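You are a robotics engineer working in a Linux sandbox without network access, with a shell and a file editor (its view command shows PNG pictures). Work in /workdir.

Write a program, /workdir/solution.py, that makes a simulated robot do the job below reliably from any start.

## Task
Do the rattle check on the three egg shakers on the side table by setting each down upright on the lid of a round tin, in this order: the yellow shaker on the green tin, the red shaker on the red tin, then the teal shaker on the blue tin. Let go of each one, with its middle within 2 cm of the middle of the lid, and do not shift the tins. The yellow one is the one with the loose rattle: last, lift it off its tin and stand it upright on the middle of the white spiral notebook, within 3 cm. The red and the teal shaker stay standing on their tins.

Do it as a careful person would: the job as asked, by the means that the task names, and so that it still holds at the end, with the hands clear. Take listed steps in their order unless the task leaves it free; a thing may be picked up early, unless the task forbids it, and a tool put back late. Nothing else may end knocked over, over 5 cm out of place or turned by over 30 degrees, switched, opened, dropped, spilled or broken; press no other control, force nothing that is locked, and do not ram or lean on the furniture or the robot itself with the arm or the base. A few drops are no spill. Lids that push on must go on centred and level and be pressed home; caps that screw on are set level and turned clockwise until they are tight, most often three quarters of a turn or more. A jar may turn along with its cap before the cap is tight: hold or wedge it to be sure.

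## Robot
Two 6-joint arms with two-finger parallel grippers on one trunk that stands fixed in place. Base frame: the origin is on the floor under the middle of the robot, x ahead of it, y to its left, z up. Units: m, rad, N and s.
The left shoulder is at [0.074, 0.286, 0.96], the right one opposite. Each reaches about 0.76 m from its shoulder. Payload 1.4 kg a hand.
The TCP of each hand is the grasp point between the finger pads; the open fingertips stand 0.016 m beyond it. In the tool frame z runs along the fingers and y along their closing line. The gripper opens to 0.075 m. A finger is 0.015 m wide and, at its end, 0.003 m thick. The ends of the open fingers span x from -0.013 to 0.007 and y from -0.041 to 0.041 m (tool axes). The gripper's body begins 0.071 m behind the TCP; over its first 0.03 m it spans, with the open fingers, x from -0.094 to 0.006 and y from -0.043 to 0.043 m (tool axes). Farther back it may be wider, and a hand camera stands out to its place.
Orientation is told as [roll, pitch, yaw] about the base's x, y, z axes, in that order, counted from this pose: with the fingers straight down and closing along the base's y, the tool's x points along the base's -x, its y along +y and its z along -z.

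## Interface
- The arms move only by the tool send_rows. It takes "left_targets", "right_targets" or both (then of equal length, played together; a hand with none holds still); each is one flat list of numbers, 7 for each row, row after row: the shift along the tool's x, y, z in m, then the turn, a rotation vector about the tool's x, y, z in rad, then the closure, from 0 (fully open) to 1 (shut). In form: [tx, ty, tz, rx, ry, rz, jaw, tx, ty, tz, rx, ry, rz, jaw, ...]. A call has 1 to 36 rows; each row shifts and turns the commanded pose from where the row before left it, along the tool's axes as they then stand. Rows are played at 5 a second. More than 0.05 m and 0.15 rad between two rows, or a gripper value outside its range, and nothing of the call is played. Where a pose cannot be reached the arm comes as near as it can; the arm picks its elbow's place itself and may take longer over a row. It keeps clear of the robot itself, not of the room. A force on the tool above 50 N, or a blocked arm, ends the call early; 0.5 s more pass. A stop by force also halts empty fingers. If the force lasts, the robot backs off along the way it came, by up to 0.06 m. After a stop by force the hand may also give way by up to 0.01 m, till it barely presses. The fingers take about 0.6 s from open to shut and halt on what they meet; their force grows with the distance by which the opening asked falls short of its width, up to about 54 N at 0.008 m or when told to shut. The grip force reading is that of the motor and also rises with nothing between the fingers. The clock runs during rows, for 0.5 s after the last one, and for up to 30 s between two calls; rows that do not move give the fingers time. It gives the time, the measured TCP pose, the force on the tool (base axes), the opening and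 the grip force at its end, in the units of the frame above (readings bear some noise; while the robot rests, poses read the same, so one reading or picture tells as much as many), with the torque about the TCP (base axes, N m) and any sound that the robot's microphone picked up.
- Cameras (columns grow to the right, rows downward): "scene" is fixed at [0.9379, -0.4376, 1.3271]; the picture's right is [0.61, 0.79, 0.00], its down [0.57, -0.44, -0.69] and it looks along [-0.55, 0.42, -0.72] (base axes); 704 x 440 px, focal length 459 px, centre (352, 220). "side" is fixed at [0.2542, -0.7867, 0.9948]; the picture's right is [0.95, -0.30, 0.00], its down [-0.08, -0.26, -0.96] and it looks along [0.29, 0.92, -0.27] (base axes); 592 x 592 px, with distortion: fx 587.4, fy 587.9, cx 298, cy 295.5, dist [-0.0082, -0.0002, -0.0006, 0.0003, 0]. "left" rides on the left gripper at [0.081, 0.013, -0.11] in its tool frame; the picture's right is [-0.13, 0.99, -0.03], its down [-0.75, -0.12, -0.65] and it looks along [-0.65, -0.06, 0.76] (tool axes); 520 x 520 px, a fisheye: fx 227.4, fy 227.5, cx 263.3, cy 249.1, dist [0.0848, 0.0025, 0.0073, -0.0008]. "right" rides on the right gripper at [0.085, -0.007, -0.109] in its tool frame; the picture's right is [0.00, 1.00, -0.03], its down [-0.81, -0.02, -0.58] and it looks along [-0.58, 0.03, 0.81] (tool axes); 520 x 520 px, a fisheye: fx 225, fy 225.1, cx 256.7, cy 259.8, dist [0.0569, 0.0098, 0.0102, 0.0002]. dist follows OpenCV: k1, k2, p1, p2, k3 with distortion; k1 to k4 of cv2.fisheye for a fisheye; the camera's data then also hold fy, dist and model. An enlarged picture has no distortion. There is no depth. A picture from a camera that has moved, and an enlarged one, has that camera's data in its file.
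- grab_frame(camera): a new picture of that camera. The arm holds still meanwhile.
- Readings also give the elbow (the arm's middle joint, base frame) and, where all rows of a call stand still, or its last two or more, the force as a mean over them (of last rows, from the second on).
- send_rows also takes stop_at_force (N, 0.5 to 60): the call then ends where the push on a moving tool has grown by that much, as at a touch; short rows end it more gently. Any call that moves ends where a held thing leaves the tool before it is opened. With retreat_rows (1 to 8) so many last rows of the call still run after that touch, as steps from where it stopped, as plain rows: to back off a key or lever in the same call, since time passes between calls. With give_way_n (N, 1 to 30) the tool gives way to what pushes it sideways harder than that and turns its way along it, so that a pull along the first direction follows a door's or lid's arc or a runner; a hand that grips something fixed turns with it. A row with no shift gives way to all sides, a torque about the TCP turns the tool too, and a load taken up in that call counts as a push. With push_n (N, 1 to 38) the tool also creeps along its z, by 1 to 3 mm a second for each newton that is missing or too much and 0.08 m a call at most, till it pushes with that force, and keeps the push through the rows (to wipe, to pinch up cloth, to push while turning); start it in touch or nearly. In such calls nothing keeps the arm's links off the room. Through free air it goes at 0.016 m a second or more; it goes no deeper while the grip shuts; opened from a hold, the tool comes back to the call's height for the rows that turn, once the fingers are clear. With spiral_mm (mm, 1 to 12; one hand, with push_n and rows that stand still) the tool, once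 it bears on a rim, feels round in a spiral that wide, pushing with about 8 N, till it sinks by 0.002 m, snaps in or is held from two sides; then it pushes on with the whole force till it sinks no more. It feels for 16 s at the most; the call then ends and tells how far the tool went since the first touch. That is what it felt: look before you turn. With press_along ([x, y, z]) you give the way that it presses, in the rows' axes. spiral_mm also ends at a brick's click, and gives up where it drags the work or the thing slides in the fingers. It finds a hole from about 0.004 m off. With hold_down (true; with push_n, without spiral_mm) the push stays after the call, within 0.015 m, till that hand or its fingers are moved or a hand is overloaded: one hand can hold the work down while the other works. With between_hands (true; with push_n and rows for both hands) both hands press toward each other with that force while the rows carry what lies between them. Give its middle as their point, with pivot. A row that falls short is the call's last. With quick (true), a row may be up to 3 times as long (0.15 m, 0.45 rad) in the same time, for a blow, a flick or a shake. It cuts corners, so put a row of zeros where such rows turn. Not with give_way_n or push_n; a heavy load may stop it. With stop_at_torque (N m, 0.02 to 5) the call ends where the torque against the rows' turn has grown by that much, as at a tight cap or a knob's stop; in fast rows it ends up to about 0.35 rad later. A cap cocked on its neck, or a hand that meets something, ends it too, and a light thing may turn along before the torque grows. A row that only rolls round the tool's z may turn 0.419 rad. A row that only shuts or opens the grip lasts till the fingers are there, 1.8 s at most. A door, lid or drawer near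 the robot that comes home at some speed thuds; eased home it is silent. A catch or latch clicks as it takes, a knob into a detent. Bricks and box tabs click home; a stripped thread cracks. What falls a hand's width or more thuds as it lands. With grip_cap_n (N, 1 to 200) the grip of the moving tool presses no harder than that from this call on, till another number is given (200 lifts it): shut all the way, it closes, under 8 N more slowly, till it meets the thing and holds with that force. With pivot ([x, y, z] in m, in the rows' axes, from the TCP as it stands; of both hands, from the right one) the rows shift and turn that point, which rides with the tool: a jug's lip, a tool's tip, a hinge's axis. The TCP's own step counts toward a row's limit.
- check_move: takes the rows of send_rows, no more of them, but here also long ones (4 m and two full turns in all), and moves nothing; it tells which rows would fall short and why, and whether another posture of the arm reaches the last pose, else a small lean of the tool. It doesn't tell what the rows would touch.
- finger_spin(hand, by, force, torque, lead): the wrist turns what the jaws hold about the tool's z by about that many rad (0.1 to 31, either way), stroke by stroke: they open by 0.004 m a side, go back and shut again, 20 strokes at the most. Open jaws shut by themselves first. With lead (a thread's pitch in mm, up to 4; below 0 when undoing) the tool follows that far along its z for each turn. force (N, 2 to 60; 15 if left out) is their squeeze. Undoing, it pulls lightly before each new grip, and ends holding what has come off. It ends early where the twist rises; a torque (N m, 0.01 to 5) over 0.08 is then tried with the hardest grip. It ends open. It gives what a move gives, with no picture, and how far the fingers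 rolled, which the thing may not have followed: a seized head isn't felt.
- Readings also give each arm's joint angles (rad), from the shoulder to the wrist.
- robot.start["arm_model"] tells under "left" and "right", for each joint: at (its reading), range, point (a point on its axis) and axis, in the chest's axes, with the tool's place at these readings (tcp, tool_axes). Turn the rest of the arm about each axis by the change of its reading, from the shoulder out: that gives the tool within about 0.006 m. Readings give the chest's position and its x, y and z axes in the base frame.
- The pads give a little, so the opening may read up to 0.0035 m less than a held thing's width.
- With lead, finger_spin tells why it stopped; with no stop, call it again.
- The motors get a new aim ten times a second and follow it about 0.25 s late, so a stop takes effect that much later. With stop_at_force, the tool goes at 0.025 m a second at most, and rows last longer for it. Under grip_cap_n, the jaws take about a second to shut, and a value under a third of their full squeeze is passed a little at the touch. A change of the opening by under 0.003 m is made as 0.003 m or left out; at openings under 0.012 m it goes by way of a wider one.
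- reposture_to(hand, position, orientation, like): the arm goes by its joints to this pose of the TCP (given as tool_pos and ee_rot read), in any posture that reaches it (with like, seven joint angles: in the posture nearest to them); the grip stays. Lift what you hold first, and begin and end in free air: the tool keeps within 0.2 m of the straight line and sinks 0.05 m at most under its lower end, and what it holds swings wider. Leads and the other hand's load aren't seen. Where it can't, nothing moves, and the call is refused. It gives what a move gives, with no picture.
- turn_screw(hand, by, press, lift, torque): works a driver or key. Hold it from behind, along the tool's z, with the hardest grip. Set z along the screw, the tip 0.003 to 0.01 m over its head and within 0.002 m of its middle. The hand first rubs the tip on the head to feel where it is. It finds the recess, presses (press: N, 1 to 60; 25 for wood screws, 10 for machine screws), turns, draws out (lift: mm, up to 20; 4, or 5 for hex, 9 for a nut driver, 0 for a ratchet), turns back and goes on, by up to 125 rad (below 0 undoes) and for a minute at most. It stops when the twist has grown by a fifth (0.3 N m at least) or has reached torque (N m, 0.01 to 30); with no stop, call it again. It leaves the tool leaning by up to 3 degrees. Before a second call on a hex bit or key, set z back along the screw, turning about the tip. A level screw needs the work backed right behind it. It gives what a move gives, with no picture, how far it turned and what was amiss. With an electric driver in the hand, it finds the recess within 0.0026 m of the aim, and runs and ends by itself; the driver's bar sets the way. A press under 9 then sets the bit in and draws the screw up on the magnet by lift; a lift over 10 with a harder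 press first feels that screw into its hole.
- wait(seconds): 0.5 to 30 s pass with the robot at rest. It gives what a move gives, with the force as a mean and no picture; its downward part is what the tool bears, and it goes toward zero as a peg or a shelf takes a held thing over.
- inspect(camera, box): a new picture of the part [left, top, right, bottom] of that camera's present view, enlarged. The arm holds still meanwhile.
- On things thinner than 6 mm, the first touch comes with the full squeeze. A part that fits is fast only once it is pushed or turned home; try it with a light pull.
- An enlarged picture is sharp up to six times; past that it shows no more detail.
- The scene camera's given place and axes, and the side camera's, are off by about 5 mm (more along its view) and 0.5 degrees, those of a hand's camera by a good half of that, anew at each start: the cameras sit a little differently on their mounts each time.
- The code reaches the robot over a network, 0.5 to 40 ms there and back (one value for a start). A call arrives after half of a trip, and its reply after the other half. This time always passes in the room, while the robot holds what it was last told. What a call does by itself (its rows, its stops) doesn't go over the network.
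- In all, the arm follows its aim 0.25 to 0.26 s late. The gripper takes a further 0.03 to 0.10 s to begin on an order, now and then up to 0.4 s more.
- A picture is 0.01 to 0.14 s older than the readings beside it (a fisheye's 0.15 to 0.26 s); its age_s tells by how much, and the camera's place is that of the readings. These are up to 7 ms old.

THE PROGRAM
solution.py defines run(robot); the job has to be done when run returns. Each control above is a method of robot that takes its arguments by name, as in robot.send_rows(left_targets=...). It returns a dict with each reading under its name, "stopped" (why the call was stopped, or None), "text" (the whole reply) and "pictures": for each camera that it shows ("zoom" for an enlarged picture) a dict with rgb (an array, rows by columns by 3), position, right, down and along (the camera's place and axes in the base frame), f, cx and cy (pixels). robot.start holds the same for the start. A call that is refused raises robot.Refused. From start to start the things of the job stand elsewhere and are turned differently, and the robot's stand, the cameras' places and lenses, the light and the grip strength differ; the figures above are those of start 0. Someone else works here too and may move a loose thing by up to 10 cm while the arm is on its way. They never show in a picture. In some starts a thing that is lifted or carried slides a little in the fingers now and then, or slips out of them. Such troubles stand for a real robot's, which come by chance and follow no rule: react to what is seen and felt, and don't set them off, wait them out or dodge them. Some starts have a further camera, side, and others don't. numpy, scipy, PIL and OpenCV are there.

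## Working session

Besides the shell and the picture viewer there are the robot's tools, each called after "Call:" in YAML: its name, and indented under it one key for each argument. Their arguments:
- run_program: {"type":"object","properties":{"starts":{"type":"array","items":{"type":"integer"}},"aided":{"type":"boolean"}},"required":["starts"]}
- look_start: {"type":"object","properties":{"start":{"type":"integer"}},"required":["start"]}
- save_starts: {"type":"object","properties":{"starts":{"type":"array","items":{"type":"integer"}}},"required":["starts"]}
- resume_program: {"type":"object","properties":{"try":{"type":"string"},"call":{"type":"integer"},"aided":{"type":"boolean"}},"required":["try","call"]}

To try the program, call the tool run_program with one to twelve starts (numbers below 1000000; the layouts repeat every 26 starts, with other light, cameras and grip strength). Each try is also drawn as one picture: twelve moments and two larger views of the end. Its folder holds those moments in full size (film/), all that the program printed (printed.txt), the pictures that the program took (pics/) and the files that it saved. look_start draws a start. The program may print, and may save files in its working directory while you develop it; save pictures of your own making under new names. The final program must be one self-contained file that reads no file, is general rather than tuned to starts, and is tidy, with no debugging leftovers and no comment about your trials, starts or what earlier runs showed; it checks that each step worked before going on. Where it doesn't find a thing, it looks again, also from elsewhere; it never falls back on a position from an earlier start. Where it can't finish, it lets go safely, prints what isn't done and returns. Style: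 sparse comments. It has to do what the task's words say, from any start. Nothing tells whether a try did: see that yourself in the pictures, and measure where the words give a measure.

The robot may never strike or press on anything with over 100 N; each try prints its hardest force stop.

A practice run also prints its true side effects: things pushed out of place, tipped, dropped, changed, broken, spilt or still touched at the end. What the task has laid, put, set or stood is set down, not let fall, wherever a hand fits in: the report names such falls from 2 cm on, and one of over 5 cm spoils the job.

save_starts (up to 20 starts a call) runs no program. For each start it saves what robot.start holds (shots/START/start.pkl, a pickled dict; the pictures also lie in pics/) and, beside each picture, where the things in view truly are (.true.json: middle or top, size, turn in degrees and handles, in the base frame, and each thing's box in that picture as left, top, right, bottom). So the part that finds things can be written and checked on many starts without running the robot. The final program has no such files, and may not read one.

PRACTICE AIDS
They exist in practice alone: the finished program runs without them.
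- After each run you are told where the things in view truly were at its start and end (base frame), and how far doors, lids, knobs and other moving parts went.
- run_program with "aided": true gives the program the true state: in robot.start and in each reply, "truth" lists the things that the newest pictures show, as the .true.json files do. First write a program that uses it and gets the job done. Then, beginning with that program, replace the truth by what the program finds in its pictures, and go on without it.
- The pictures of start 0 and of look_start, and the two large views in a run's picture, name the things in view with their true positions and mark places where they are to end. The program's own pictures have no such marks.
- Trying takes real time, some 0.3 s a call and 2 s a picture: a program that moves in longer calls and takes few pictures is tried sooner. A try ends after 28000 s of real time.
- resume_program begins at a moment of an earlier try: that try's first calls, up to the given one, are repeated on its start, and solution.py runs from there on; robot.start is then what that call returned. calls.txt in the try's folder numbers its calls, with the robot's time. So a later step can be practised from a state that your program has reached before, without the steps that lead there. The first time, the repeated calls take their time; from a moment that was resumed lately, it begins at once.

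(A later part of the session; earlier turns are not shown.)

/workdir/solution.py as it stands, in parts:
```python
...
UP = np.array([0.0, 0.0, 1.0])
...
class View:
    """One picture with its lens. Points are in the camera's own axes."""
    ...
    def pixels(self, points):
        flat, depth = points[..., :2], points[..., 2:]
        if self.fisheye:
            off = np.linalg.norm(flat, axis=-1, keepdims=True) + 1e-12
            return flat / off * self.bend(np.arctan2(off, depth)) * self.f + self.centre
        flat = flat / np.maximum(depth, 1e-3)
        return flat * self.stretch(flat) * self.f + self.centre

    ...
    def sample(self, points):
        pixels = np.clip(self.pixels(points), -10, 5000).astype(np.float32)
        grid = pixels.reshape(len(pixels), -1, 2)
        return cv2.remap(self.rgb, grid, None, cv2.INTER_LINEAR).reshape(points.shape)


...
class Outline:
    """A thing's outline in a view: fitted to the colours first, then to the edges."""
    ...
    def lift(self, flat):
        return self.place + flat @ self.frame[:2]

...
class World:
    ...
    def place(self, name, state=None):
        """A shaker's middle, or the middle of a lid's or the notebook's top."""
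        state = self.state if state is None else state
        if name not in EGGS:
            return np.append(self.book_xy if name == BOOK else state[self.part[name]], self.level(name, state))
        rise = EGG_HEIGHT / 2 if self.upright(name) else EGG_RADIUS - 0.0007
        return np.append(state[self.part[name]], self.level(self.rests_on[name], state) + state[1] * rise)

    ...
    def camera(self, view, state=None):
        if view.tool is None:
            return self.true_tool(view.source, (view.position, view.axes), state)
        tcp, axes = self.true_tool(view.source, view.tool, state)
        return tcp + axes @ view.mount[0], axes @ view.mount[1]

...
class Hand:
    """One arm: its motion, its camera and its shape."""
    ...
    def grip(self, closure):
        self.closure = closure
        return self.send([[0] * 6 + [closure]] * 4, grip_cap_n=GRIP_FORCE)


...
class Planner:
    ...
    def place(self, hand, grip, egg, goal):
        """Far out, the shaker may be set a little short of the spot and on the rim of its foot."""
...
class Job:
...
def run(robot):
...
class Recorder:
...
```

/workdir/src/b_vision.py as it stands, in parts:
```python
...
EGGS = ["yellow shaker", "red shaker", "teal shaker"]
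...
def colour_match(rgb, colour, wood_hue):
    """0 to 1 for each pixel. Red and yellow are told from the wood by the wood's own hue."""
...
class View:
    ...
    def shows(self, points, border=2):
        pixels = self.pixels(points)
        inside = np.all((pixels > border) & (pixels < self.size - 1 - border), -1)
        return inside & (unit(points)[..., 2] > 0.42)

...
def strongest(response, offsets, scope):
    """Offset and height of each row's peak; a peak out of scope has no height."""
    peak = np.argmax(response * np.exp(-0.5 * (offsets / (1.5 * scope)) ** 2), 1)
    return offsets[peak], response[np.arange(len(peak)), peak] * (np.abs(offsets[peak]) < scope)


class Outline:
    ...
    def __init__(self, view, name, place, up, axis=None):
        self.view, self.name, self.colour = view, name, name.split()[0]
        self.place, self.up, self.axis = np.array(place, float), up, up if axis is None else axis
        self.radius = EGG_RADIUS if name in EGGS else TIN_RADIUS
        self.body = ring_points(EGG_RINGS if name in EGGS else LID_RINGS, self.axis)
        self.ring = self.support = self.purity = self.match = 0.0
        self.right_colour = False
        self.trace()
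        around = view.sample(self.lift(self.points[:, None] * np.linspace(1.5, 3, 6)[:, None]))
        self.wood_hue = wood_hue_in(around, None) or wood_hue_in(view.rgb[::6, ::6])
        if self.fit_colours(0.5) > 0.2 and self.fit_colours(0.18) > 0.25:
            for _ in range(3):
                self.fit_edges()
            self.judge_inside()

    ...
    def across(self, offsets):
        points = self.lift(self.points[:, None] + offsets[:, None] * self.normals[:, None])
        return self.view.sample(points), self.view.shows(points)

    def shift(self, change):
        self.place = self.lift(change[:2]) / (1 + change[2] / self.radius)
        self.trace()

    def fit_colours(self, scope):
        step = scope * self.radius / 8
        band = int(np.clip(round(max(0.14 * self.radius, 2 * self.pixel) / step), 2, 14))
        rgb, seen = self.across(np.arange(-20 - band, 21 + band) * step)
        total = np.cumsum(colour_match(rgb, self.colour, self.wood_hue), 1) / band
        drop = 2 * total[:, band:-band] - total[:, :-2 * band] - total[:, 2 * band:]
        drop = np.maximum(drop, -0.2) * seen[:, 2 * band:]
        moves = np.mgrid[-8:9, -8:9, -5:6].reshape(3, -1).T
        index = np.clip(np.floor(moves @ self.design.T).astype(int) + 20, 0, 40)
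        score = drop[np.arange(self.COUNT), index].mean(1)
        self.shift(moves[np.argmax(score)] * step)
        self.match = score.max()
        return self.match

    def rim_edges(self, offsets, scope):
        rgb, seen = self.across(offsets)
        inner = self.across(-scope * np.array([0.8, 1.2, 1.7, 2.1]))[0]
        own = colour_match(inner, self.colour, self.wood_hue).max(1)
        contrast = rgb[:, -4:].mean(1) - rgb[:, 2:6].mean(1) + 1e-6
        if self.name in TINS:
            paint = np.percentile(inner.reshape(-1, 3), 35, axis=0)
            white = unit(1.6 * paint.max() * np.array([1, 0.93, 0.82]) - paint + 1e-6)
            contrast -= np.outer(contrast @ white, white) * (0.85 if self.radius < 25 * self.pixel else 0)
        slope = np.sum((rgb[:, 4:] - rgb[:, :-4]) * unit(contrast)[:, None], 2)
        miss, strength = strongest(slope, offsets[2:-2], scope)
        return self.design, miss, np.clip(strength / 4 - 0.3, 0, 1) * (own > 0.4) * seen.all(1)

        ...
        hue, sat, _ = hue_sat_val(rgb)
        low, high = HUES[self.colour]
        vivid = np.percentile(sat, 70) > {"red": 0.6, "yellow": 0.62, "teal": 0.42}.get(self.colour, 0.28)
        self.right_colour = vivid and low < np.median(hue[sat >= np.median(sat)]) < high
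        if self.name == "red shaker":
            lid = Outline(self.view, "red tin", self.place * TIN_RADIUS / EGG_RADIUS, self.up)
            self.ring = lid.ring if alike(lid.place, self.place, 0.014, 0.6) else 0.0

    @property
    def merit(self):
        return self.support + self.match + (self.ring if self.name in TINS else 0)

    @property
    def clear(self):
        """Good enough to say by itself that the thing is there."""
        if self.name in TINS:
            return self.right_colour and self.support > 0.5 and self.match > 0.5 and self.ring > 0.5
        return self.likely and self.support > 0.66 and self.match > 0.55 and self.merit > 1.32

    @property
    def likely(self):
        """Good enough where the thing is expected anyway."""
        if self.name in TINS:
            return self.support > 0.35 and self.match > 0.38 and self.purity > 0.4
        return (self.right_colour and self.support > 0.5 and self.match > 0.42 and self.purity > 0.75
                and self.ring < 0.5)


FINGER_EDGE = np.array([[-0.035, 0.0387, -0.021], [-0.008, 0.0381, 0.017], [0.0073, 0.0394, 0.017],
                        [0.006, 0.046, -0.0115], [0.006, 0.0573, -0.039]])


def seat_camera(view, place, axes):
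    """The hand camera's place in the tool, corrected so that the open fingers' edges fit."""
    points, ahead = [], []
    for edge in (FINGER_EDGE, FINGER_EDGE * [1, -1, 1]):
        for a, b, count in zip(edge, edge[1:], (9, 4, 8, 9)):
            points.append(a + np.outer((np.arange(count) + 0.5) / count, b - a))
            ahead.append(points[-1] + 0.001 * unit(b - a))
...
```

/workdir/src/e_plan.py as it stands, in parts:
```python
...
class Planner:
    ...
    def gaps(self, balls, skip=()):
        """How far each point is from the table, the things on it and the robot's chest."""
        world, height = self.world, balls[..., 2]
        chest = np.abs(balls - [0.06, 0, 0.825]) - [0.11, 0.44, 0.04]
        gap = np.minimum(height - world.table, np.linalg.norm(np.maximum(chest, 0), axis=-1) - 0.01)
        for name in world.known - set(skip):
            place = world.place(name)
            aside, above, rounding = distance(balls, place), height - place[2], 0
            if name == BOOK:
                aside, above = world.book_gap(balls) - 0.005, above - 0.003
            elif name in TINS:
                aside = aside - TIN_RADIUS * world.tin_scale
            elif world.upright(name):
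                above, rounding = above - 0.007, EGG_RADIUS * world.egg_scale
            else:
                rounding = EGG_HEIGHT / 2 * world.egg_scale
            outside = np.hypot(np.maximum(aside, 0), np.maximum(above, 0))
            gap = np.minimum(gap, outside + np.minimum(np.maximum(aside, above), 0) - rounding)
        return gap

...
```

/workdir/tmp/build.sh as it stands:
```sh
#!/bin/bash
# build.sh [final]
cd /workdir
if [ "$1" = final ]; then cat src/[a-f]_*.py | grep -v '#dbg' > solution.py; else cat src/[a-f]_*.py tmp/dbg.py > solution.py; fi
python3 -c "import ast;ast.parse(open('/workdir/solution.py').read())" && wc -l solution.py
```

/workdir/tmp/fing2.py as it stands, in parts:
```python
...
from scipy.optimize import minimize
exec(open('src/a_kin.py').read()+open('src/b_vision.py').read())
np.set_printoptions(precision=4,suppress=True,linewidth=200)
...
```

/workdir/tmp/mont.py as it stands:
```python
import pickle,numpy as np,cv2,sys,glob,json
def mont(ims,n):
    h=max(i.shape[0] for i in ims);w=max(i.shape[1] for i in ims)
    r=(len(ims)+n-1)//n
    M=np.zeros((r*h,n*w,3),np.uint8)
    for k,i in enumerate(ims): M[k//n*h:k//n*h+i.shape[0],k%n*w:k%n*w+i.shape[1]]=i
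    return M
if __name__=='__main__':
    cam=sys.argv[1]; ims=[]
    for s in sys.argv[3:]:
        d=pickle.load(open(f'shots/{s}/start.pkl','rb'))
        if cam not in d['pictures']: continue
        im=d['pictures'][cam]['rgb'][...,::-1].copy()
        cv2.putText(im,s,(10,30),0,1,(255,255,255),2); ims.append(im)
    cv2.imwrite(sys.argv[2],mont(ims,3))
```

Call:
run_program:
  starts: [0,2,3,4,5,6]
  aided: true

```text
start 0: the program ran to its end; ended at 107 s after 104 calls; force stops 0; side effects: none; picture: runs/007_start0/film.png
truly, at the start (base frame, m): egg shaker middle [0.517, -0.203, 0.654], turned -44.0 degrees; flux tin middle [0.596, -0.127, 0.636], turned -66.0 degrees; egg shaker middle [0.604, -0.293, 0.654], turned -35.0 degrees; tip cleaner tin middle [0.688, -0.215, 0.636], turned -67.0 degrees; egg shaker middle [0.585, 0.084, 0.654], turned -47.0 degrees; fader grease tin middle [0.684, -0.016, 0.636], turned -35.0 degrees; spiral notebook middle [0.441, -0.042, 0.631], turned -43.0 degrees
truly, at the end (base frame, m): egg shaker middle [0.444, -0.035, 0.667], turned -25.0 degrees; flux tin middle [0.596, -0.127, 0.636], turned -66.0 degrees; egg shaker middle [0.691, -0.215, 0.678], turned -31.0 degrees; tip cleaner tin middle [0.688, -0.215, 0.636], turned -67.0 degrees; egg shaker middle [0.68, -0.015, 0.678], turned -57.0 degrees; fader grease tin middle [0.684, -0.016, 0.636], turned -35.0 degrees; spiral notebook middle [0.441, -0.042, 0.631], turned -43.0 degrees
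truly, parts that move: booth microphone plug latch turns from 0 (shut) to 11 (open) degrees: -0 at the start, -0 to -0 on the way, -0 at the end

start 2: the program ran to its end; ended at 110 s after 127 calls; force stops 0; side effects: none; picture: runs/007_start2/film.png
truly, at the start (base frame, m): egg shaker middle [0.451, -0.043, 0.63], turned -38.0 degrees; flux tin middle [0.531, 0.037, 0.612], turned -51.0 degrees; egg shaker middle [0.56, -0.129, 0.63], turned -50.0 degrees; tip cleaner tin middle [0.649, -0.04, 0.612], turned -46.0 degrees; egg shaker middle [0.512, 0.244, 0.63], turned -42.0 degrees; fader grease tin middle [0.614, 0.143, 0.612], turned -46.0 degrees; spiral notebook middle [0.388, 0.109, 0.607], turned -39.0 degrees; booth microphone plug middle [0.716, -0.186, 0.629], turned -46.0 degrees
truly, at the end (base frame, m): egg shaker middle [0.451, -0.043, 0.63], turned -38.0 degrees; flux tin middle [0.531, 0.037, 0.612], turned -51.0 degrees; egg shaker middle [0.56, -0.129, 0.63], turned -50.0 degrees; tip cleaner tin middle [0.649, -0.04, 0.612], turned -46.0 degrees; egg shaker middle [0.512, 0.244, 0.63], turned -42.0 degrees; fader grease tin middle [0.614, 0.143, 0.612], turned -46.0 degrees; spiral notebook middle [0.388, 0.109, 0.607], turned -39.0 degrees; booth microphone plug middle [0.716, -0.186, 0.629], turned -46.0 degrees; earbud case middle [0.839, -0.053, 0.608], turned -42.0 degrees
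Stopped: the yellow shaker is no longer where it was
Not done: the yellow shaker on the green tin
Not done: the red shaker on the red tin
Not done: the teal shaker on the blue tin
Not done: the yellow shaker on the notebook

start 3: the program ran to its end; ended at 109 s after 121 calls; force stops 0; side effects: none; picture: runs/007_start3/film.png
truly, at the start (base frame, m): egg shaker middle [0.446, -0.037, 0.657], turned -64.0 degrees; flux tin middle [0.543, 0.066, 0.639], turned -54.0 degrees; egg shaker middle [0.529, -0.113, 0.657], turned -62.0 degrees; tip cleaner tin middle [0.646, -0.035, 0.639], turned -46.0 degrees; egg shaker middle [0.526, 0.266, 0.657], turned -47.0 degrees; fader grease tin middle [0.625, 0.162, 0.639], turned -53.0 degrees; spiral notebook middle [0.371, 0.133, 0.633], turned -46.0 degrees
truly, at the end (base frame, m): egg shaker middle [0.466, 0.055, 0.657], turned -63.0 degrees; flux tin middle [0.543, 0.066, 0.639], turned -54.0 degrees; egg shaker middle [0.529, -0.113, 0.657], turned -62.0 degrees; tip cleaner tin middle [0.646, -0.035, 0.639], turned -46.0 degrees; egg shaker middle [0.526, 0.266, 0.657], turned -47.0 degrees; fader grease tin middle [0.625, 0.162, 0.639], turned -53.0 degrees; spiral notebook middle [0.371, 0.133, 0.633], turned -46.0 degrees; booth microphone plug middle [0.727, -0.211, 0.655], turned -63.0 degrees; earbud case middle [0.84, -0.066, 0.635], turned -47.0 degrees
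Stopped: the yellow shaker is no longer where it was
Not done: the yellow shaker on the green tin
Not done: the red shaker on the red tin
Not done: the teal shaker on the blue tin
Not done: the yellow shaker on the notebook

start 4: the program ran to its end; ended at 103 s after 110 calls; force stops 0; side effects: none; picture: runs/007_start4/film.png
truly, at the start (base frame, m): egg shaker middle [0.438, 0.053, 0.655], turned 127.0 degrees; flux tin middle [0.498, 0.131, 0.637], turned 67.0 degrees; egg shaker middle [0.554, -0.12, 0.655], turned 155.0 degrees; tip cleaner tin middle [0.584, 0.016, 0.637], turned 120.0 degrees; egg shaker middle [0.497, 0.297, 0.655], turned 87.0 degrees; fader grease tin middle [0.638, 0.206, 0.637], turned 143.0 degrees; spiral notebook middle [0.34, 0.181, 0.632], turned -36.0 degrees
truly, at the end (base frame, m): egg shaker middle [0.438, 0.053, 0.655], turned 127.0 degrees; flux tin middle [0.498, 0.131, 0.637], turned 67.0 degrees; egg shaker middle [0.554, -0.12, 0.655], turned 155.0 degrees; tip cleaner tin middle [0.584, 0.016, 0.637], turned 120.0 degrees; egg shaker middle [0.497, 0.297, 0.655], turned 87.0 degrees; fader grease tin middle [0.638, 0.206, 0.637], turned 143.0 degrees; spiral notebook middle [0.34, 0.181, 0.632], turned -36.0 degrees; earbud case middle [0.822, 0.007, 0.633], turned -42.0 degrees; booth microphone plug latch middle [0.717, -0.247, 0.648], turned to -0.0 degrees (shut 0.0, open 11.0); booth microphone plug middle [0.714, -0.255, 0.636], turned -11.0 degrees
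truly, parts that move: booth microphone plug latch turns from 0 (shut) to 11 (open) degrees: -0 at the start, -0 to -0 on the way, -0 at the end
Stopped: the yellow shaker is no longer where it was
Not done: the yellow shaker on the green tin
Not done: the red shaker on the red tin
Not done: the teal shaker on the blue tin
Not done: the yellow shaker on the notebook

start 5: the program ran to its end; ended at 173 s after 181 calls; force stops 0; side effects: none; picture: runs/007_start5/film.png
truly, at the start (base frame, m): egg shaker middle [0.478, -0.082, 0.588], turned -46.0 degrees; flux tin middle [0.561, -0.023, 0.572], turned -53.0 degrees; egg shaker middle [0.574, -0.16, 0.588], turned -28.0 degrees; tip cleaner tin middle [0.649, -0.073, 0.572], turned -53.0 degrees; egg shaker middle [0.523, 0.176, 0.588], turned -40.0 degrees; fader grease tin middle [0.626, 0.086, 0.572], turned -55.0 degrees; spiral notebook middle [0.408, 0.047, 0.567], turned -40.0 degrees
truly, at the end (base frame, m): egg shaker middle [0.568, -0.018, 0.609], turned -41.0 degrees; flux tin middle [0.562, -0.023, 0.572], turned -53.0 degrees; egg shaker middle [0.65, -0.071, 0.609], turned -25.0 degrees; tip cleaner tin middle [0.649, -0.073, 0.572], turned -53.0 degrees; egg shaker middle [0.523, 0.176, 0.588], turned -40.0 degrees; fader grease tin middle [0.626, 0.086, 0.572], turned -55.0 degrees; spiral notebook middle [0.408, 0.047, 0.567], turned -40.0 degrees; phone charger middle [0.352, 0.412, 0.444], turned -40.0 degrees; laptop charger middle [0.345, 0.403, 0.386], turned -40.0 degrees; earbud case middle [0.838, -0.088, 0.567], turned -40.0 degrees
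truly, parts that move: booth microphone plug latch turns from 0 (shut) to 11 (open) degrees: -0 at the start, -0 to -0 on the way, -0 at the end
Stopped: the teal shaker is no longer where it was
Not done: the teal shaker on the blue tin
Not done: the yellow shaker on the notebook

start 6: the program ran to its end; ended at 75 s after 67 calls; force stops 0; side effects: none; picture: runs/007_start6/film.png
truly, at the start (base frame, m): egg shaker middle [0.307, -0.097, 0.637], turned -51.0 degrees; flux tin middle [0.409, -0.107, 0.619], turned 160.0 degrees; egg shaker middle [0.297, -0.334, 0.637], turned 75.0 degrees; tip cleaner tin middle [0.361, -0.226, 0.619], turned 119.0 degrees; egg shaker middle [0.523, 0.071, 0.637], turned 150.0 degrees; fader grease tin middle [0.495, -0.16, 0.619], turned 105.0 degrees; spiral notebook middle [0.339, 0.089, 0.614], turned -96.0 degrees; earbud case middle [0.496, -0.377, 0.615], turned -95.0 degrees; booth microphone cable middle [0.313, -0.61, 0.75]; booth microphone plug latch middle [0.23, -0.442, 0.629], turned to -0.0 degrees (shut 0.0, open 11.0); booth microphone plug middle [0.221, -0.443, 0.617], turned -71.0 degrees
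truly, at the end (base frame, m): egg shaker middle [0.412, -0.111, 0.66], turned -45.0 degrees; flux tin middle [0.41, -0.109, 0.619], turned 160.0 degrees; egg shaker middle [0.297, -0.334, 0.637], turned 75.0 degrees; tip cleaner tin middle [0.361, -0.226, 0.619], turned 119.0 degrees; egg shaker middle [0.523, 0.071, 0.637], turned 150.0 degrees; fader grease tin middle [0.495, -0.16, 0.619], turned 105.0 degrees; spiral notebook middle [0.339, 0.089, 0.614], turned -96.0 degrees; booth microphone plug latch middle [0.23, -0.442, 0.629], turned to -0.0 degrees (shut 0.0, open 11.0); booth microphone plug middle [0.221, -0.443, 0.617], turned -71.0 degrees; earbud case middle [0.496, -0.377, 0.615], turned -95.0 degrees; booth microphone cable middle [0.313, -0.61, 0.75]
truly, parts that move: booth microphone plug latch turns from 0 (shut) to 11 (open) degrees: -0 at the start, -0 to -0 on the way, -0 at the end
Stopped: the red shaker is no longer where it was
Not done: the red shaker on the red tin
Not done: the teal shaker on the blue tin
Not done: the yellow shaker on the notebook
```

```bash
cd /workdir && head -40 runs/007_start2/notes.txt | cut -c1-200; echo; grep -n -B6 -m1 SETBACK runs/007_start4/notes.txt| cut -c1-200;  grep -n -B6 -m1 SETBACK runs/007_start6/notes.txt| cut -c1-200; grep -n -B6 SETBACK runs/007_start5/notes.txt| tail -8 | cut -c1-200
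```

```text
  [0 t0] all ys,rs,ts,gt,rt,bt,nn dh-3.0 sc 1.009 1.026
PLAN yellow shaker Goal(support='green tin', spot=None, axis=array([0., 0., 1.])) left cost 0.0 tilt 32 place tilt 32 [-2.9  0.   0. ]
  park right [ 0.3178 -0.1909  0.9599]
   route 0.2 [array([ 0.389, -0.094,  0.274]), array([ 0.318, -0.191,  0.362]), array([ 0.318, -0.191,  0.362])]
   route 0.2 [array([0.395, 0.172, 0.326]), array([ 0.449, -0.037,  0.117]), array([ 0.449, -0.037,  0.117])]
  [3 t6.9] look rs,bt?,ys,gt,rt z120 arm [ 2.2  2.8 -2.5  1.1 -1.4  1. ] dh-2.4 sc 1.009 1.024 | egg [0.451, -0.043, 0.63] tilt 0 up 0.0
   take lack [44.  -0.8 82.8] deg [-0.2  0.7 -1.4]
  [5 t8.5] look rs,ys,gt,rt z90 arm [ 1.9  3.3 -2.6  1.2 -1.6  0.9] dh-2.5 sc 1.009 1.025 | egg [0.451, -0.043, 0.63] tilt 0 up 0.0
   take lack [33.4  0.2 53.6] deg [-0.1  0.5 -0.2]
  [7 t10.2] look ys?,rs?,rt,gt z61 arm [ 2.3  1.4 -1.4  1.3 -1.6  1.1] dh-2.5 sc 1.009 1.024 | egg [0.451, -0.043, 0.63] tilt 0 up 0.0
   take lack [20.2  2.3 27.5] deg [0.3 0.3 0.6]
   misfit left red tin 111 False False
  [9 t11.9] look gt z34 arm [ 1.9  0.4 -1.5  1.3 -1.6  1.2] dh-2.5 sc 1.009 1.024 | egg [0.451, -0.043, 0.63] tilt 0 up 0.0
SETBACK the yellow shaker is no longer where it was
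  [13 t14.8] all bt,rs,ys,ts,rt,gt,nn z141 arm [ 3.1  0.6 -1.6  1.3 -1.4  1.3] dh-3.1 sc 1.013 1.028 | egg [0.451, -0.043, 0.63] tilt 0 up 0.0
PLAN yellow shaker Goal(support='green tin', spot=None, axis=array([0., 0., 1.])) left cost 0.0 tilt 32 place tilt 32 [-2.9  0.  -0. ]
   route 0.2 [array([ 0.448, -0.039,  0.141]), array([ 0.449, -0.038,  0.117]), array([ 0.449, -0.038,  0.117])]
  [15 t16.8] look rs,ys,gt,rt z125 arm [ 2.3 -0.1 -2.   1.5 -1.5  1.3] dh-3.3 sc 1.013 1.028 | egg [0.451, -0.043, 0.63] tilt 0 up 0.0
   take lack [54.4  1.7 81.4] deg [0.7 0.6 0.5]
  [17 t18.5] look rs,ys,gt,rt z90 arm [ 2.7 -0.1 -1.6  1.7 -1.6  1.3] dh-3.3 sc 1.013 1.028 | egg [0.451, -0.043, 0.63] tilt 0 up 0.0
   take lack [30.   1.6 56.2] deg [-0.1 -0.7  0.2]
  [19 t20.1] look ys?,rs?,rt,gt z60 arm [ 2.8 -0.  -1.1  1.5 -1.5  1.4] dh-3.3 sc 1.013 1.027 | egg [0.451, -0.043, 0.63] tilt 0 up 0.0
   take lack [19.9 -1.3 27.2] deg [-0.3 -0.1 -0.3]
  [21 t21.8] look ys?,rt?,gt z40 arm [ 2.6 -0.3 -1.2  1.5 -1.4  1.2] dh-3.3 sc 1.013 1.027 | egg [0.451, -0.043, 0.63] tilt 0 up 0.0
   take lack [ 8.6 -1.1  9.8] deg [ 0.4  0.5 -0.4]
   misfit left red tin 157 False False
  [23 t23.1] look gt? z23 arm [ 2.9 -0.5 -1.6  1.5 -1.4  1.2] dh-3.4 sc 1.013 1.026 | egg [0.451, -0.043, 0.63] tilt 0 up 0.0
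SETBACK the yellow shaker is no longer where it was
  [27 t26.1] all rs,bt,ys,ts,rt,gt,nn z140 arm [ 3.4  1.  -1.1  1.4 -1.4  1.3] dh-3.9 sc 1.014 1.028 | egg [0.451, -0.043, 0.63] tilt 0 up 0.0
PLAN yellow shaker Goal(support='green tin', spot=None, axis=array([0., 0., 1.])) left cost 0.0 tilt 32 place tilt 32 [-2.9  0.  -0. ]
   route 0.2 [array([ 0.448, -0.035,  0.14 ]), array([ 0.449, -0.038,  0.117]), array([ 0.449, -0.038,  0.117])]
  [29 t28.1] look bt?,rs,ys,gt,rt z122 arm [ 3.2  1.8 -1.7  1.3 -1.5  1.2] dh-4.0 sc 1.014 1.028 | egg [0.451, -0.043, 0.63] tilt 0 up 0.0
   take lack [48.  -1.4 81.7] deg [-0.1  0.2 -0.3]
  [31 t29.7] look rs,ys,gt,rt z91 arm [ 2.9  2.3 -1.2  1.4 -1.5  1.1] dh-4.0 sc 1.014 1.028 | egg [0.451, -0.043, 0.63] tilt 0 up 0.0
   take lack [35.2 -1.4 54.2] deg [ 0.1  0.  -0.2]
  [33 t31.3] look rs?,ys?,rt,gt z61 arm [ 3.   1.9 -0.3  1.3 -1.5  1.2] dh-4.0 sc 1.013 1.027 | egg [0.451, -0.043, 0.63] tilt 0 up 0.0
   take lack [17.9 -0.9 28.9] deg [-0.2 -0.1 -0.1]
   misfit left red tin 161 False False
  [35 t33.1] look ys?,gt z36 arm [ 2.8  2.1 -0.7  1.3 -1.5  1.1] dh-4.1 sc 1.014 1.027 | egg [0.451, -0.043, 0.63] tilt 0 up 0.0
   take lack [6.  0.  7.2] deg [ 0.2 -0.1  0. ]

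9-  [5 t8.5] look rs?,ys,rt,bt,gt? z88 arm [ 0.3 -4.9 -4.8 -1.2 -2.9 -0.9] dh-5.6 sc 1.053 1.060 | egg [0.438, 0.053, 0.655] tilt 0 up -0.5
10-   take lack [33.7  3.1 50.4] deg [-0.6  0.5  0.3]
11-  [7 t10.2] look rs?,ys,rt?,bt,gt z59 arm [ 0.2 -4.5 -4.8 -1.3 -2.8 -0.9] dh-5.5 sc 1.052 1.060 | egg [0.438, 0.053, 0.655] tilt 0 up -0.5
12-   take lack [17.5  0.5 26.1] deg [-0.4  0.1 -0. ]
13-   misfit left blue tin 326 False False
14-  [9 t11.8] look rs?,rt?,gt z36 arm [ 0.2 -4.9 -4.8 -1.3 -2.8 -1. ] dh-5.5 sc 1.051 1.059 | egg [0.438, 0.053, 0.655] tilt 0 up -0.5
15:SETBACK the yellow shaker is no longer where it was
32-DONE ('yellow shaker', 'green tin', 0.02)
33-PLAN red shaker Goal(support='red tin', spot=None, axis=array([0., 0., 1.])) right cost 0.1 tilt 20 place tilt 20 [-2.2  0.  -0.4]
34-  park left [0.2838 0.0181 0.9198]
35-   route 0.2 [array([ 0.41 , -0.108,  0.135]), array([0.284, 0.018, 0.309]), array([0.284, 0.018, 0.309])]
36-   route 0.9 [array([ 0.433, -0.317,  0.279]), array([ 0.292, -0.334,  0.26 ]), array([ 0.292, -0.334,  0.118])]
37-   !! cut short None ["right hand out of reach, approached as far as the arm can: row 10 (row 10: the arm would meet the robot's body; short by 0.02 m and 0.0 rad)"] [ 0.0018 -0.0015  0.0583]
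38:SETBACK the way is not free
--
213-   misfit left green tin 66 False False
214-  [176 t166.7] look rs?,ys,ts,bt z89 arm [ 3.4  6.7 -4.5  1.5  0.  -1.3] dh2.0 sc 0.941 0.963 | egg [0.523, 0.176, 0.588] tilt 0 up -0.0
215-   take lack [41.4  0.4 48.5] deg [ 0.2 -0.   0.2]
216-  [178 t168.5] look ys?,ts,bt,gt? z60 arm [ 3.   6.5 -5.4  1.1  0.3 -1.1] dh1.9 sc 0.941 0.963 | egg [0.523, 0.176, 0.588] tilt 0 up -0.0
217-   take lack [20.7  0.4 28.1] deg [-0.2 -0.2  0.1]
218-  [180 t170.2] look ys?,gt z33 arm [ 4.3  7.2 -7.   1.2  0.2 -0.9] dh1.9 sc 0.941 0.963 | egg [0.523, 0.176, 0.588] tilt 0 up -0.0
219:SETBACK the teal shaker is no longer where it was
```

```bash
cd /workdir && ls runs/007_start2/pics | grep png | head -20; cat tmp/m.py; head -20 runs/007_start2/calls.txt | cut -c1-150
```

```text
000_left.png
000_right.png
000_scene.png
000_side.png
004_left.png
006_left.png
008_left.png
010_left.png
013_zoom.png
014_zoom.png
015_left.png
017_left.png
019_left.png
022_left.png
024_left.png
026_left.png
029_zoom.png
030_zoom.png
031_left.png
033_left.png
import sys,cv2,numpy as np
sys.path.insert(0,'/workdir/tmp')
from mont import mont
# m.py out ncols height files
out,n,h=sys.argv[1],int(sys.argv[2]),int(sys.argv[3]); ims=[]
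for f in sys.argv[4:]:
    im=cv2.imread(f); im=cv2.resize(im,(int(im.shape[1]*h/im.shape[0]),h),interpolation=cv2.INTER_AREA if h<im.shape[0] else cv2.INTER_CUBIC)
    cv2.putText(im,f.split('/')[-1][:-4],(5,15),0,0.5,(0,255,255),1); ims.append(im)
cv2.imwrite(out,mont(ims,n))
1 4.0 s send_rows
2 6.9 s send_rows
3 6.9 s grab_frame
4 8.5 s send_rows
5 8.6 s grab_frame
6 10.2 s send_rows
7 10.2 s grab_frame
8 11.9 s send_rows
9 11.9 s grab_frame
10 14.8 s send_rows
11 14.8 s inspect
12 14.8 s inspect
13 14.9 s grab_frame
14 16.8 s send_rows
15 16.9 s grab_frame
16 18.5 s send_rows
17 18.5 s grab_frame
18 20.1 s send_rows
19 20.1 s grab_frame
20 21.8 s send_rows
```

```bash
cd /workdir && python3 tmp/m.py tmp/a.png 3 520 runs/007_start2/pics/008_left.png runs/007_start2/pics/010_left.png runs/007_start2/pics/026_left.png runs/007_start4/pics/010_left.png $(ls runs/007_start5/pics/*left.png | tail -1) runs/006_start1/pics/011_right.png
```

```text
[ WARN:0@0.028] global loadsave.cpp:275 findDecoder imread_('runs/007_start4/pics/010_left.png'): can't open/read file: check file path/integrity
Traceback (most recent call last):
  File "/workdir/tmp/m.py", line 7, in <module>
    im=cv2.imread(f); im=cv2.resize(im,(int(im.shape[1]*h/im.shape[0]),h),interpolation=cv2.INTER_AREA if h<im.shape[0] else cv2.INTER_CUBIC)
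                                            ^^^^^^^^
AttributeError: 'NoneType' object has no attribute 'shape'
```

View /workdir/tmp/a.png

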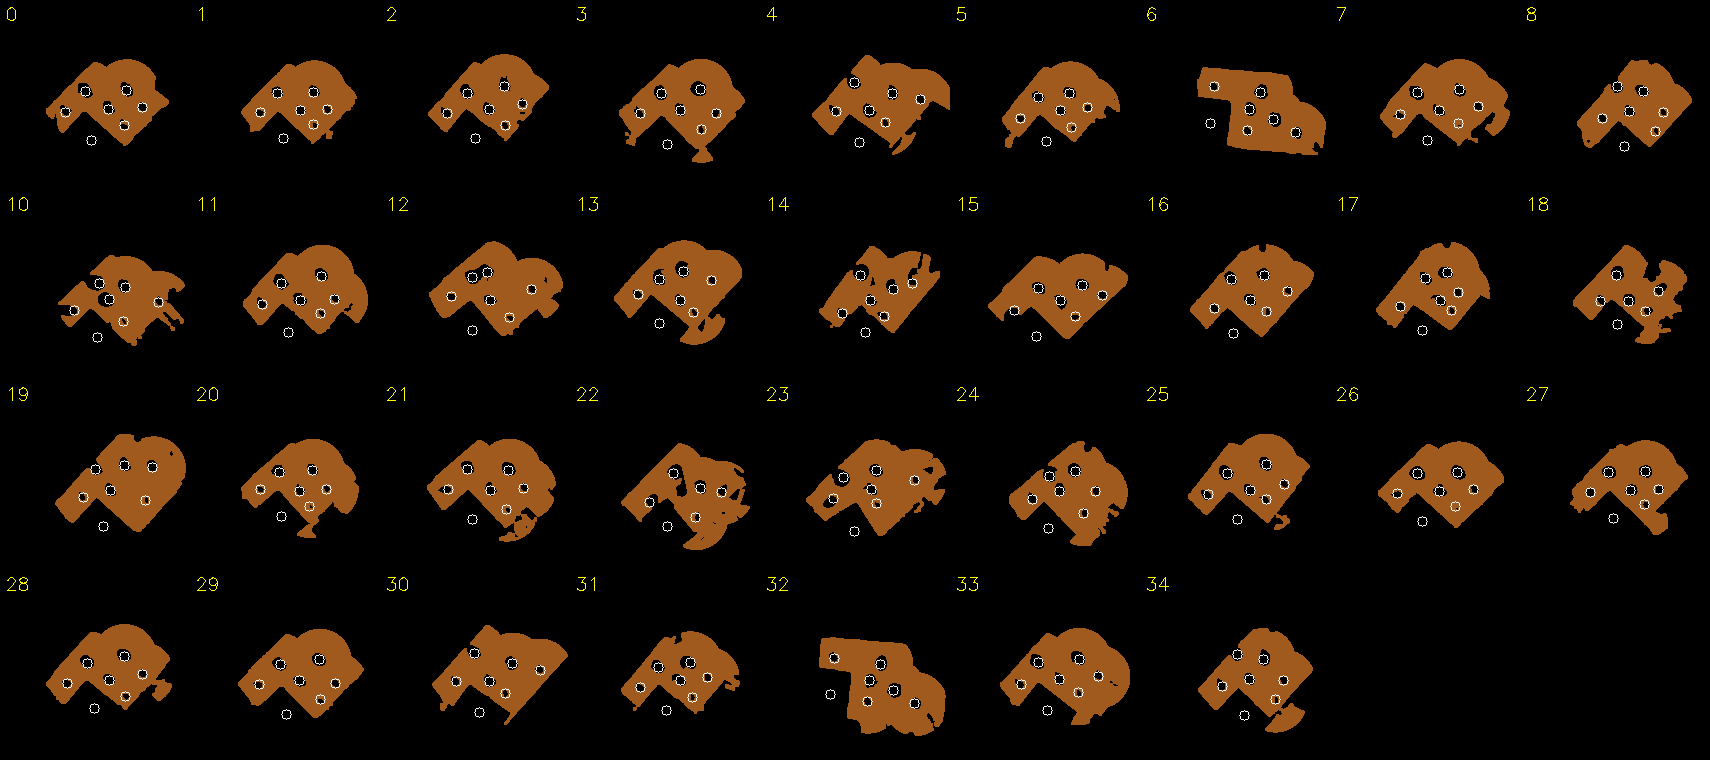

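```bash
cd /workdir && cat > tmp/replay.py <<'E'
"""Replays a run with its own solution.py; collects each hand-camera sighting as a sample."""
import sys,pickle,importlib.util,os,numpy as np
def load(path,name='sol'):
    spec=importlib.util.spec_from_file_location(name,path);m=importlib.util.module_from_spec(spec);spec.loader.exec_module(m);return m
class Done(Exception): pass
class Fake:
    class Refused(Exception): pass
    def __init__(s,d):
        s.start,s.calls=pickle.load(open(d+'/rec.pkl','rb'));s.i=0
    def __getattr__(s,name):
        def call(**kw):
            if s.i>=len(s.calls) or s.calls[s.i][0]!=name: raise Done()
            s.i+=1;return s.calls[s.i-1][2]
        return call
def samples(d):
    f=d+'/samples.pkl'
    if os.path.exists(f): return pickle.load(open(f,'rb'))
    S=load(d+'/solution.py');S.NOSIDE=False;S.Recorder.close=lambda s:None
    robot=Fake(d);out=[]
    def add(job,view):
        w=job.world;eye,axes=w.camera(view)
        j=max(i for i in range(robot.i) if view.source in (robot.calls[i][2].get('pictures') or {}))
        things={n:((w.place(n)-eye)@axes/w.state[1 if n in S.EGGS else 2],w.axis.get(n,S.UP)@axes) for n in w.known-{S.BOOK}}
        if w.held:
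            e,a=job.hand.mount;things[w.held]=((job.grip.middle-e)@a/w.egg_scale,job.grip.axis@a)
        out.append(dict(run=d,call=j+1,side=view.source,pic=robot.calls[j][2]['pictures'][view.source],truth=robot.calls[j][2].get('truth'),things=things,up=S.UP@axes,held=w.held,cam=(eye,axes),mount=view.mount,scale=w.state[1:3].copy(),rests=dict(w.rests_on),width=job.hand.width,table=w.table,tool=view.tool))
    last={}
    v0=S.Hand.view
    def view(self,p=None):
        last['v']=v0(self,p);return last['v']
    S.Hand.view=view
    l0=S.Job.look
    def look(self,*a,**k):
        try: return l0(self,*a,**k)
        finally: add(self,last['v'])
    S.Job.look=look
    import io,contextlib
    try:
        with contextlib.redirect_stdout(io.StringIO()): S.run(robot)
    except Done: print('diverged',d,robot.i)
    pickle.dump(out,open(f,'wb'));return out
E
cat > tmp/ov.py <<'E'
import sys,cv2,numpy as np
sys.path.insert(0,'/workdir/tmp')
from replay import *
from mont import mont
S=load('/workdir/solution.py','cur')
def tile(s,name=None,size=300,o=None,text=''):
    if name is None: name=min(S.EGGS,key=lambda n:np.linalg.norm(s['things'][n][0]-(-s['mount'][0])@s['mount'][1]))
    v=S.View(s['pic'],s['side']);seed,axis=s['things'][name]
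    if o is None: o=S.Outline(v,name,seed,s['up'],axis)
    px=v.pixels(o.lift(o.points));c=v.pixels(seed);r=max(np.ptp(px,axis=0).max()*0.9,20)
    k=size/2/r;M=np.array([[k,0,size/2-k*c[0]],[0,k,size/2-k*c[1]]])
    im=cv2.warpAffine(np.ascontiguousarray(s['pic']['rgb'][...,::-1]),M,(size,size),flags=cv2.INTER_CUBIC)
    for p in px: cv2.circle(im,tuple(np.rint((M@np.r_[p,1])).astype(int).tolist()),1,(255,255,255),-1)
    cv2.putText(im,f"{s['run'][5:].replace('start','')}:{s['call']} s{o.support:.2f} m{o.match:.2f} p{o.purity:.2f} c{int(o.right_colour)} r{o.ring:.1f}",(2,12),0,0.42,(0,255,255) if o.likely else (255,0,255),1)
    cv2.putText(im,text,(2,size-6),0,0.42,(0,255,255),1)
    return im
if __name__=='__main__':
    ims=[]
    for a in sys.argv[1:]:
        d,cs=a.split(':');ss=samples('runs/'+d)
        for c in cs.split(','):
            ims.append(tile(min(ss,key=lambda s:abs(s['call']-int(c)))))
    cv2.imwrite('tmp/a.png',mont(ims,4))
E
python3 tmp/ov.py 007_start2:5,7,9,23,35 007_start4:9 007_start5:178,180 007_start3:30,60 006_start1:10,12
```

```text
(no output)
```

View /workdir/tmp/a.png

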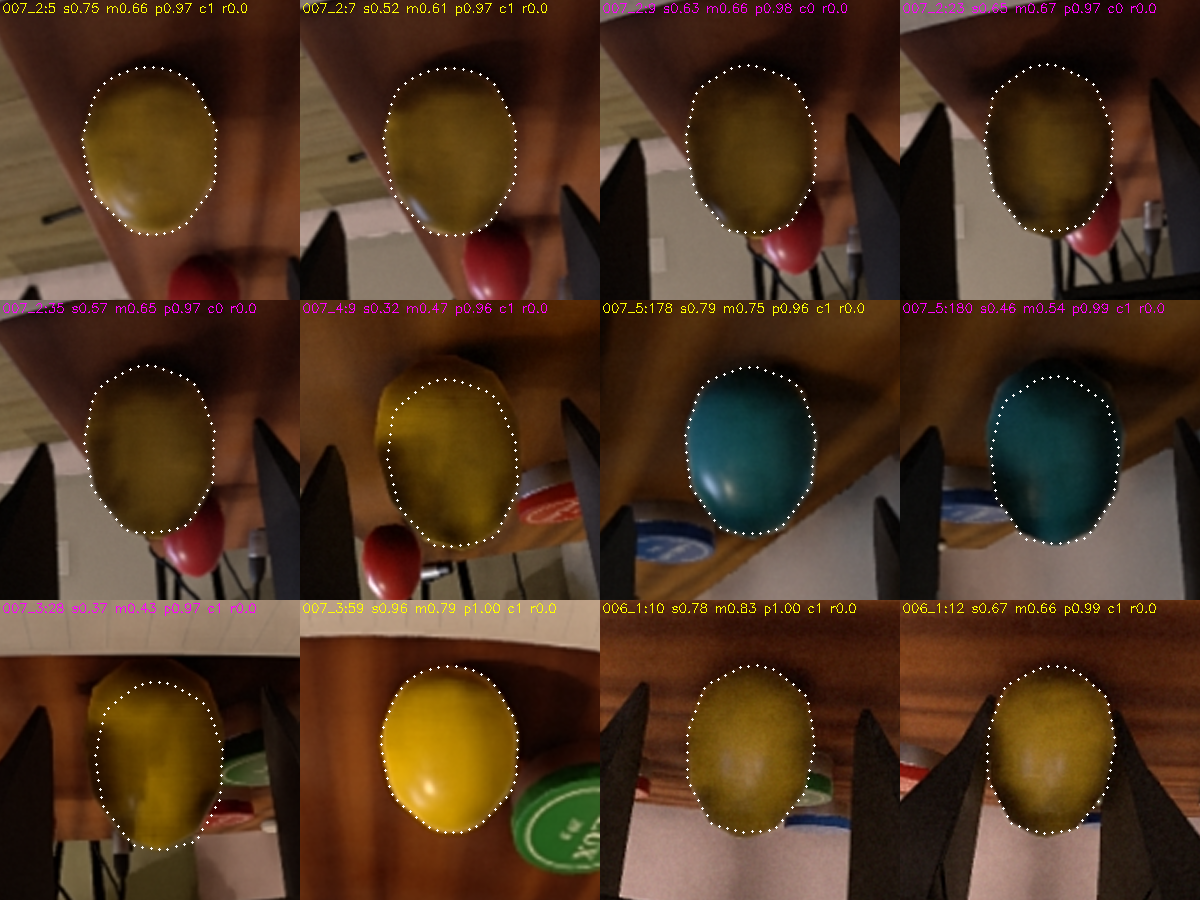

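```bash
cd /workdir && cp -r src tmp/src_v1 && python3 - <<'E'
p='src/b_vision.py';s=open(p).read()
s=s.replace('''        if self.fit_colours(0.5) > 0.2 and self.fit_colours(0.18) > 0.25:
            for _ in range(3):''','''        if self.search(0.5) > 0.2 and self.search(0.18, self.close_up) > 0.2:
            for _ in range(3):''')
s=s.replace('''    def fit_colours(self, scope):
        step = scope * self.radius / 8
        band = int(np.clip(round(max(0.14 * self.radius, 2 * self.pixel) / step), 2, 14))
        rgb, seen = self.across(np.arange(-20 - band, 21 + band) * step)
        total = np.cumsum(colour_match(rgb, self.colour, self.wood_hue), 1) / band
        drop = 2 * total[:, band:-band] - total[:, :-2 * band] - total[:, 2 * band:]
        drop = np.maximum(drop, -0.2) * seen[:, 2 * band:]
        moves = np.mgrid[-8:9, -8:9, -5:6].reshape(3, -1).T
        index = np.clip(np.floor(moves @ self.design.T).astype(int) + 20, 0, 40)
        score = drop[np.arange(self.COUNT), index].mean(1)
        self.shift(moves[np.argmax(score)] * step)
        self.match = score.max()
        return self.match
''','''    @property
    def close_up(self):
        """Near the hand a shaker lies in shadow, and its rim shows by sharpness more than by colour."""
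        return self.name in EGGS and self.view.fisheye and self.radius > 19 * self.pixel

    def sharpness(self, offsets):
        along = self.normals[:, None, ::-1] * [1, -1] * self.pixel
        flat = self.points[:, None] + offsets[:, None] * self.normals[:, None]
        steps = [flat + across * self.pixel * self.normals[:, None] for across in (-3.8, -1.8, -1, 1, 1.8, 3.8)]
        shade = np.sqrt([sum(self.view.sample(self.lift(at + k * along)) for k in (-1.7, 0, 1.7)) / 3 + 10 for at in steps])
        before, here, after = shade[1::2] - shade[::2]
        peak = np.linalg.norm(here, axis=2) + 1e-6
        peak -= np.clip(np.maximum(np.sum(before * here, 2), np.sum(after * here, 2)) / peak, 0, peak)
        return peak / (peak + 0.12)

    def search(self, scope, with_edges=False):
        step = scope * self.radius / 8
        band = int(np.clip(round(max(0.14 * self.radius, 2 * self.pixel) / step), 2, 14))
        rgb, seen = self.across(np.arange(-20 - band, 21 + band) * step)
        total = np.cumsum(colour_match(rgb, self.colour, self.wood_hue), 1) / band
        drop = 2 * total[:, band:-band] - total[:, :-2 * band] - total[:, 2 * band:]
        drop = np.maximum(drop, -0.2) * seen[:, 2 * band:]
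        proof = drop + 2 * self.sharpness((np.arange(-20, 21) + 0.5) * step) if with_edges else drop
        moves = np.mgrid[-8:9, -8:9, -5:9 if with_edges else 6].reshape(3, -1).T
        index = np.clip(np.floor(moves @ self.design.T).astype(int) + 20, 0, 40)
        best = np.argmax(proof[np.arange(self.COUNT), index].sum(1))
        self.shift(moves[best] * step)
        self.match = drop[np.arange(self.COUNT), index[best]].mean()
        return self.match
''')
s=s.replace('''    def rim_edges(self, offsets, scope):
''','''    def rim_edges(self, offsets, scope):
        if self.close_up:
            miss, strength = strongest(self.sharpness(offsets), offsets, scope)
            return self.design, miss, np.clip(strength / 0.35 - 0.6, 0, 1)
''')
s=s.replace('''        return self.likely and self.support > 0.66''','''        return self.right_colour and self.likely and self.support > 0.66''')
s=s.replace('''        return (self.right_colour and self.support > 0.5 and self.match > 0.42 and self.purity > 0.75
                and self.ring < 0.5)''','''        coloured = self.match > 0.2 if self.close_up else self.right_colour and self.match > 0.42
        return coloured and self.support > 0.5 and self.purity > 0.75 and self.ring < 0.5''')
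open(p,'w').write(s)
p='src/e_plan.py';s=open(p).read()
s=s.replace("chest = np.abs(balls - [0.06, 0, 0.825]) - [0.11, 0.44, 0.04]","chest = np.abs(balls - [0.06, 0, 0]) - [0.11, 0.44, 0.865]")
open(p,'w').write(s)
E
tmp/build.sh; cat > tmp/ev5.py <<'E'
import sys,glob,cv2,numpy as np
sys.path.insert(0,'/workdir/tmp')
from ov import *
np.set_printoptions(precision=1,suppress=True,linewidth=200)
R=[]
for d in sorted(sum([glob.glob('runs/'+a+'*') for a in sys.argv[1:]],[])):
    for s in samples(d):
        tcp=(-s['mount'][0])@s['mount'][1]
        name=min(S.EGGS,key=lambda n:np.linalg.norm(s['things'][n][0]-tcp))
        seed,axis=s['things'][name]
        v=S.View(s['pic'],s['side'])
        if np.linalg.norm(seed)>0.26 or not v.shows(seed): continue
        o=S.Outline(v,name,seed,s['up'],axis)
        e=o.frame@(o.place-seed)*1000
        R.append((o,e,s,name))
E=np.array([r[1] for r in R]);print(len(R),'median',np.median(E,0),'mad',np.median(abs(E),0),'p95',np.percentile(abs(E),95,axis=0))
for k in('support','match','purity'): print(k,(100*np.percentile([getattr(r[0],k) for r in R],[0,2,10,50,90])))
print('likely',np.mean([r[0].likely for r in R]),'clear',np.mean([r[0].clear for r in R]))
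A=sorted(R,key=lambda r:r[0].support)[:8]+sorted(R,key=lambda r:-np.linalg.norm(r[1]*[1,1,.3]))[:12]
cv2.imwrite('tmp/a.png',mont([tile(s,n,280,o,str(e)) for o,e,s,n in A],5))
E
python3 tmp/ev5.py 006 007
```

```text
1341 solution.py
286 median [ 0.0045 -0.0333 -0.1705] mad [0.0793 0.113  1.4717] p95 [1.3977 1.4186 8.423 ]
support [46.5008 55.465  75.2537 88.0088 98.255 ]
match [27.6021 33.2773 42.2453 66.6633 81.2595]
purity [76.3005 88.066  93.0339 97.1386 98.878 ]
likely 0.9895104895104895 clear 0.7377622377622378
```

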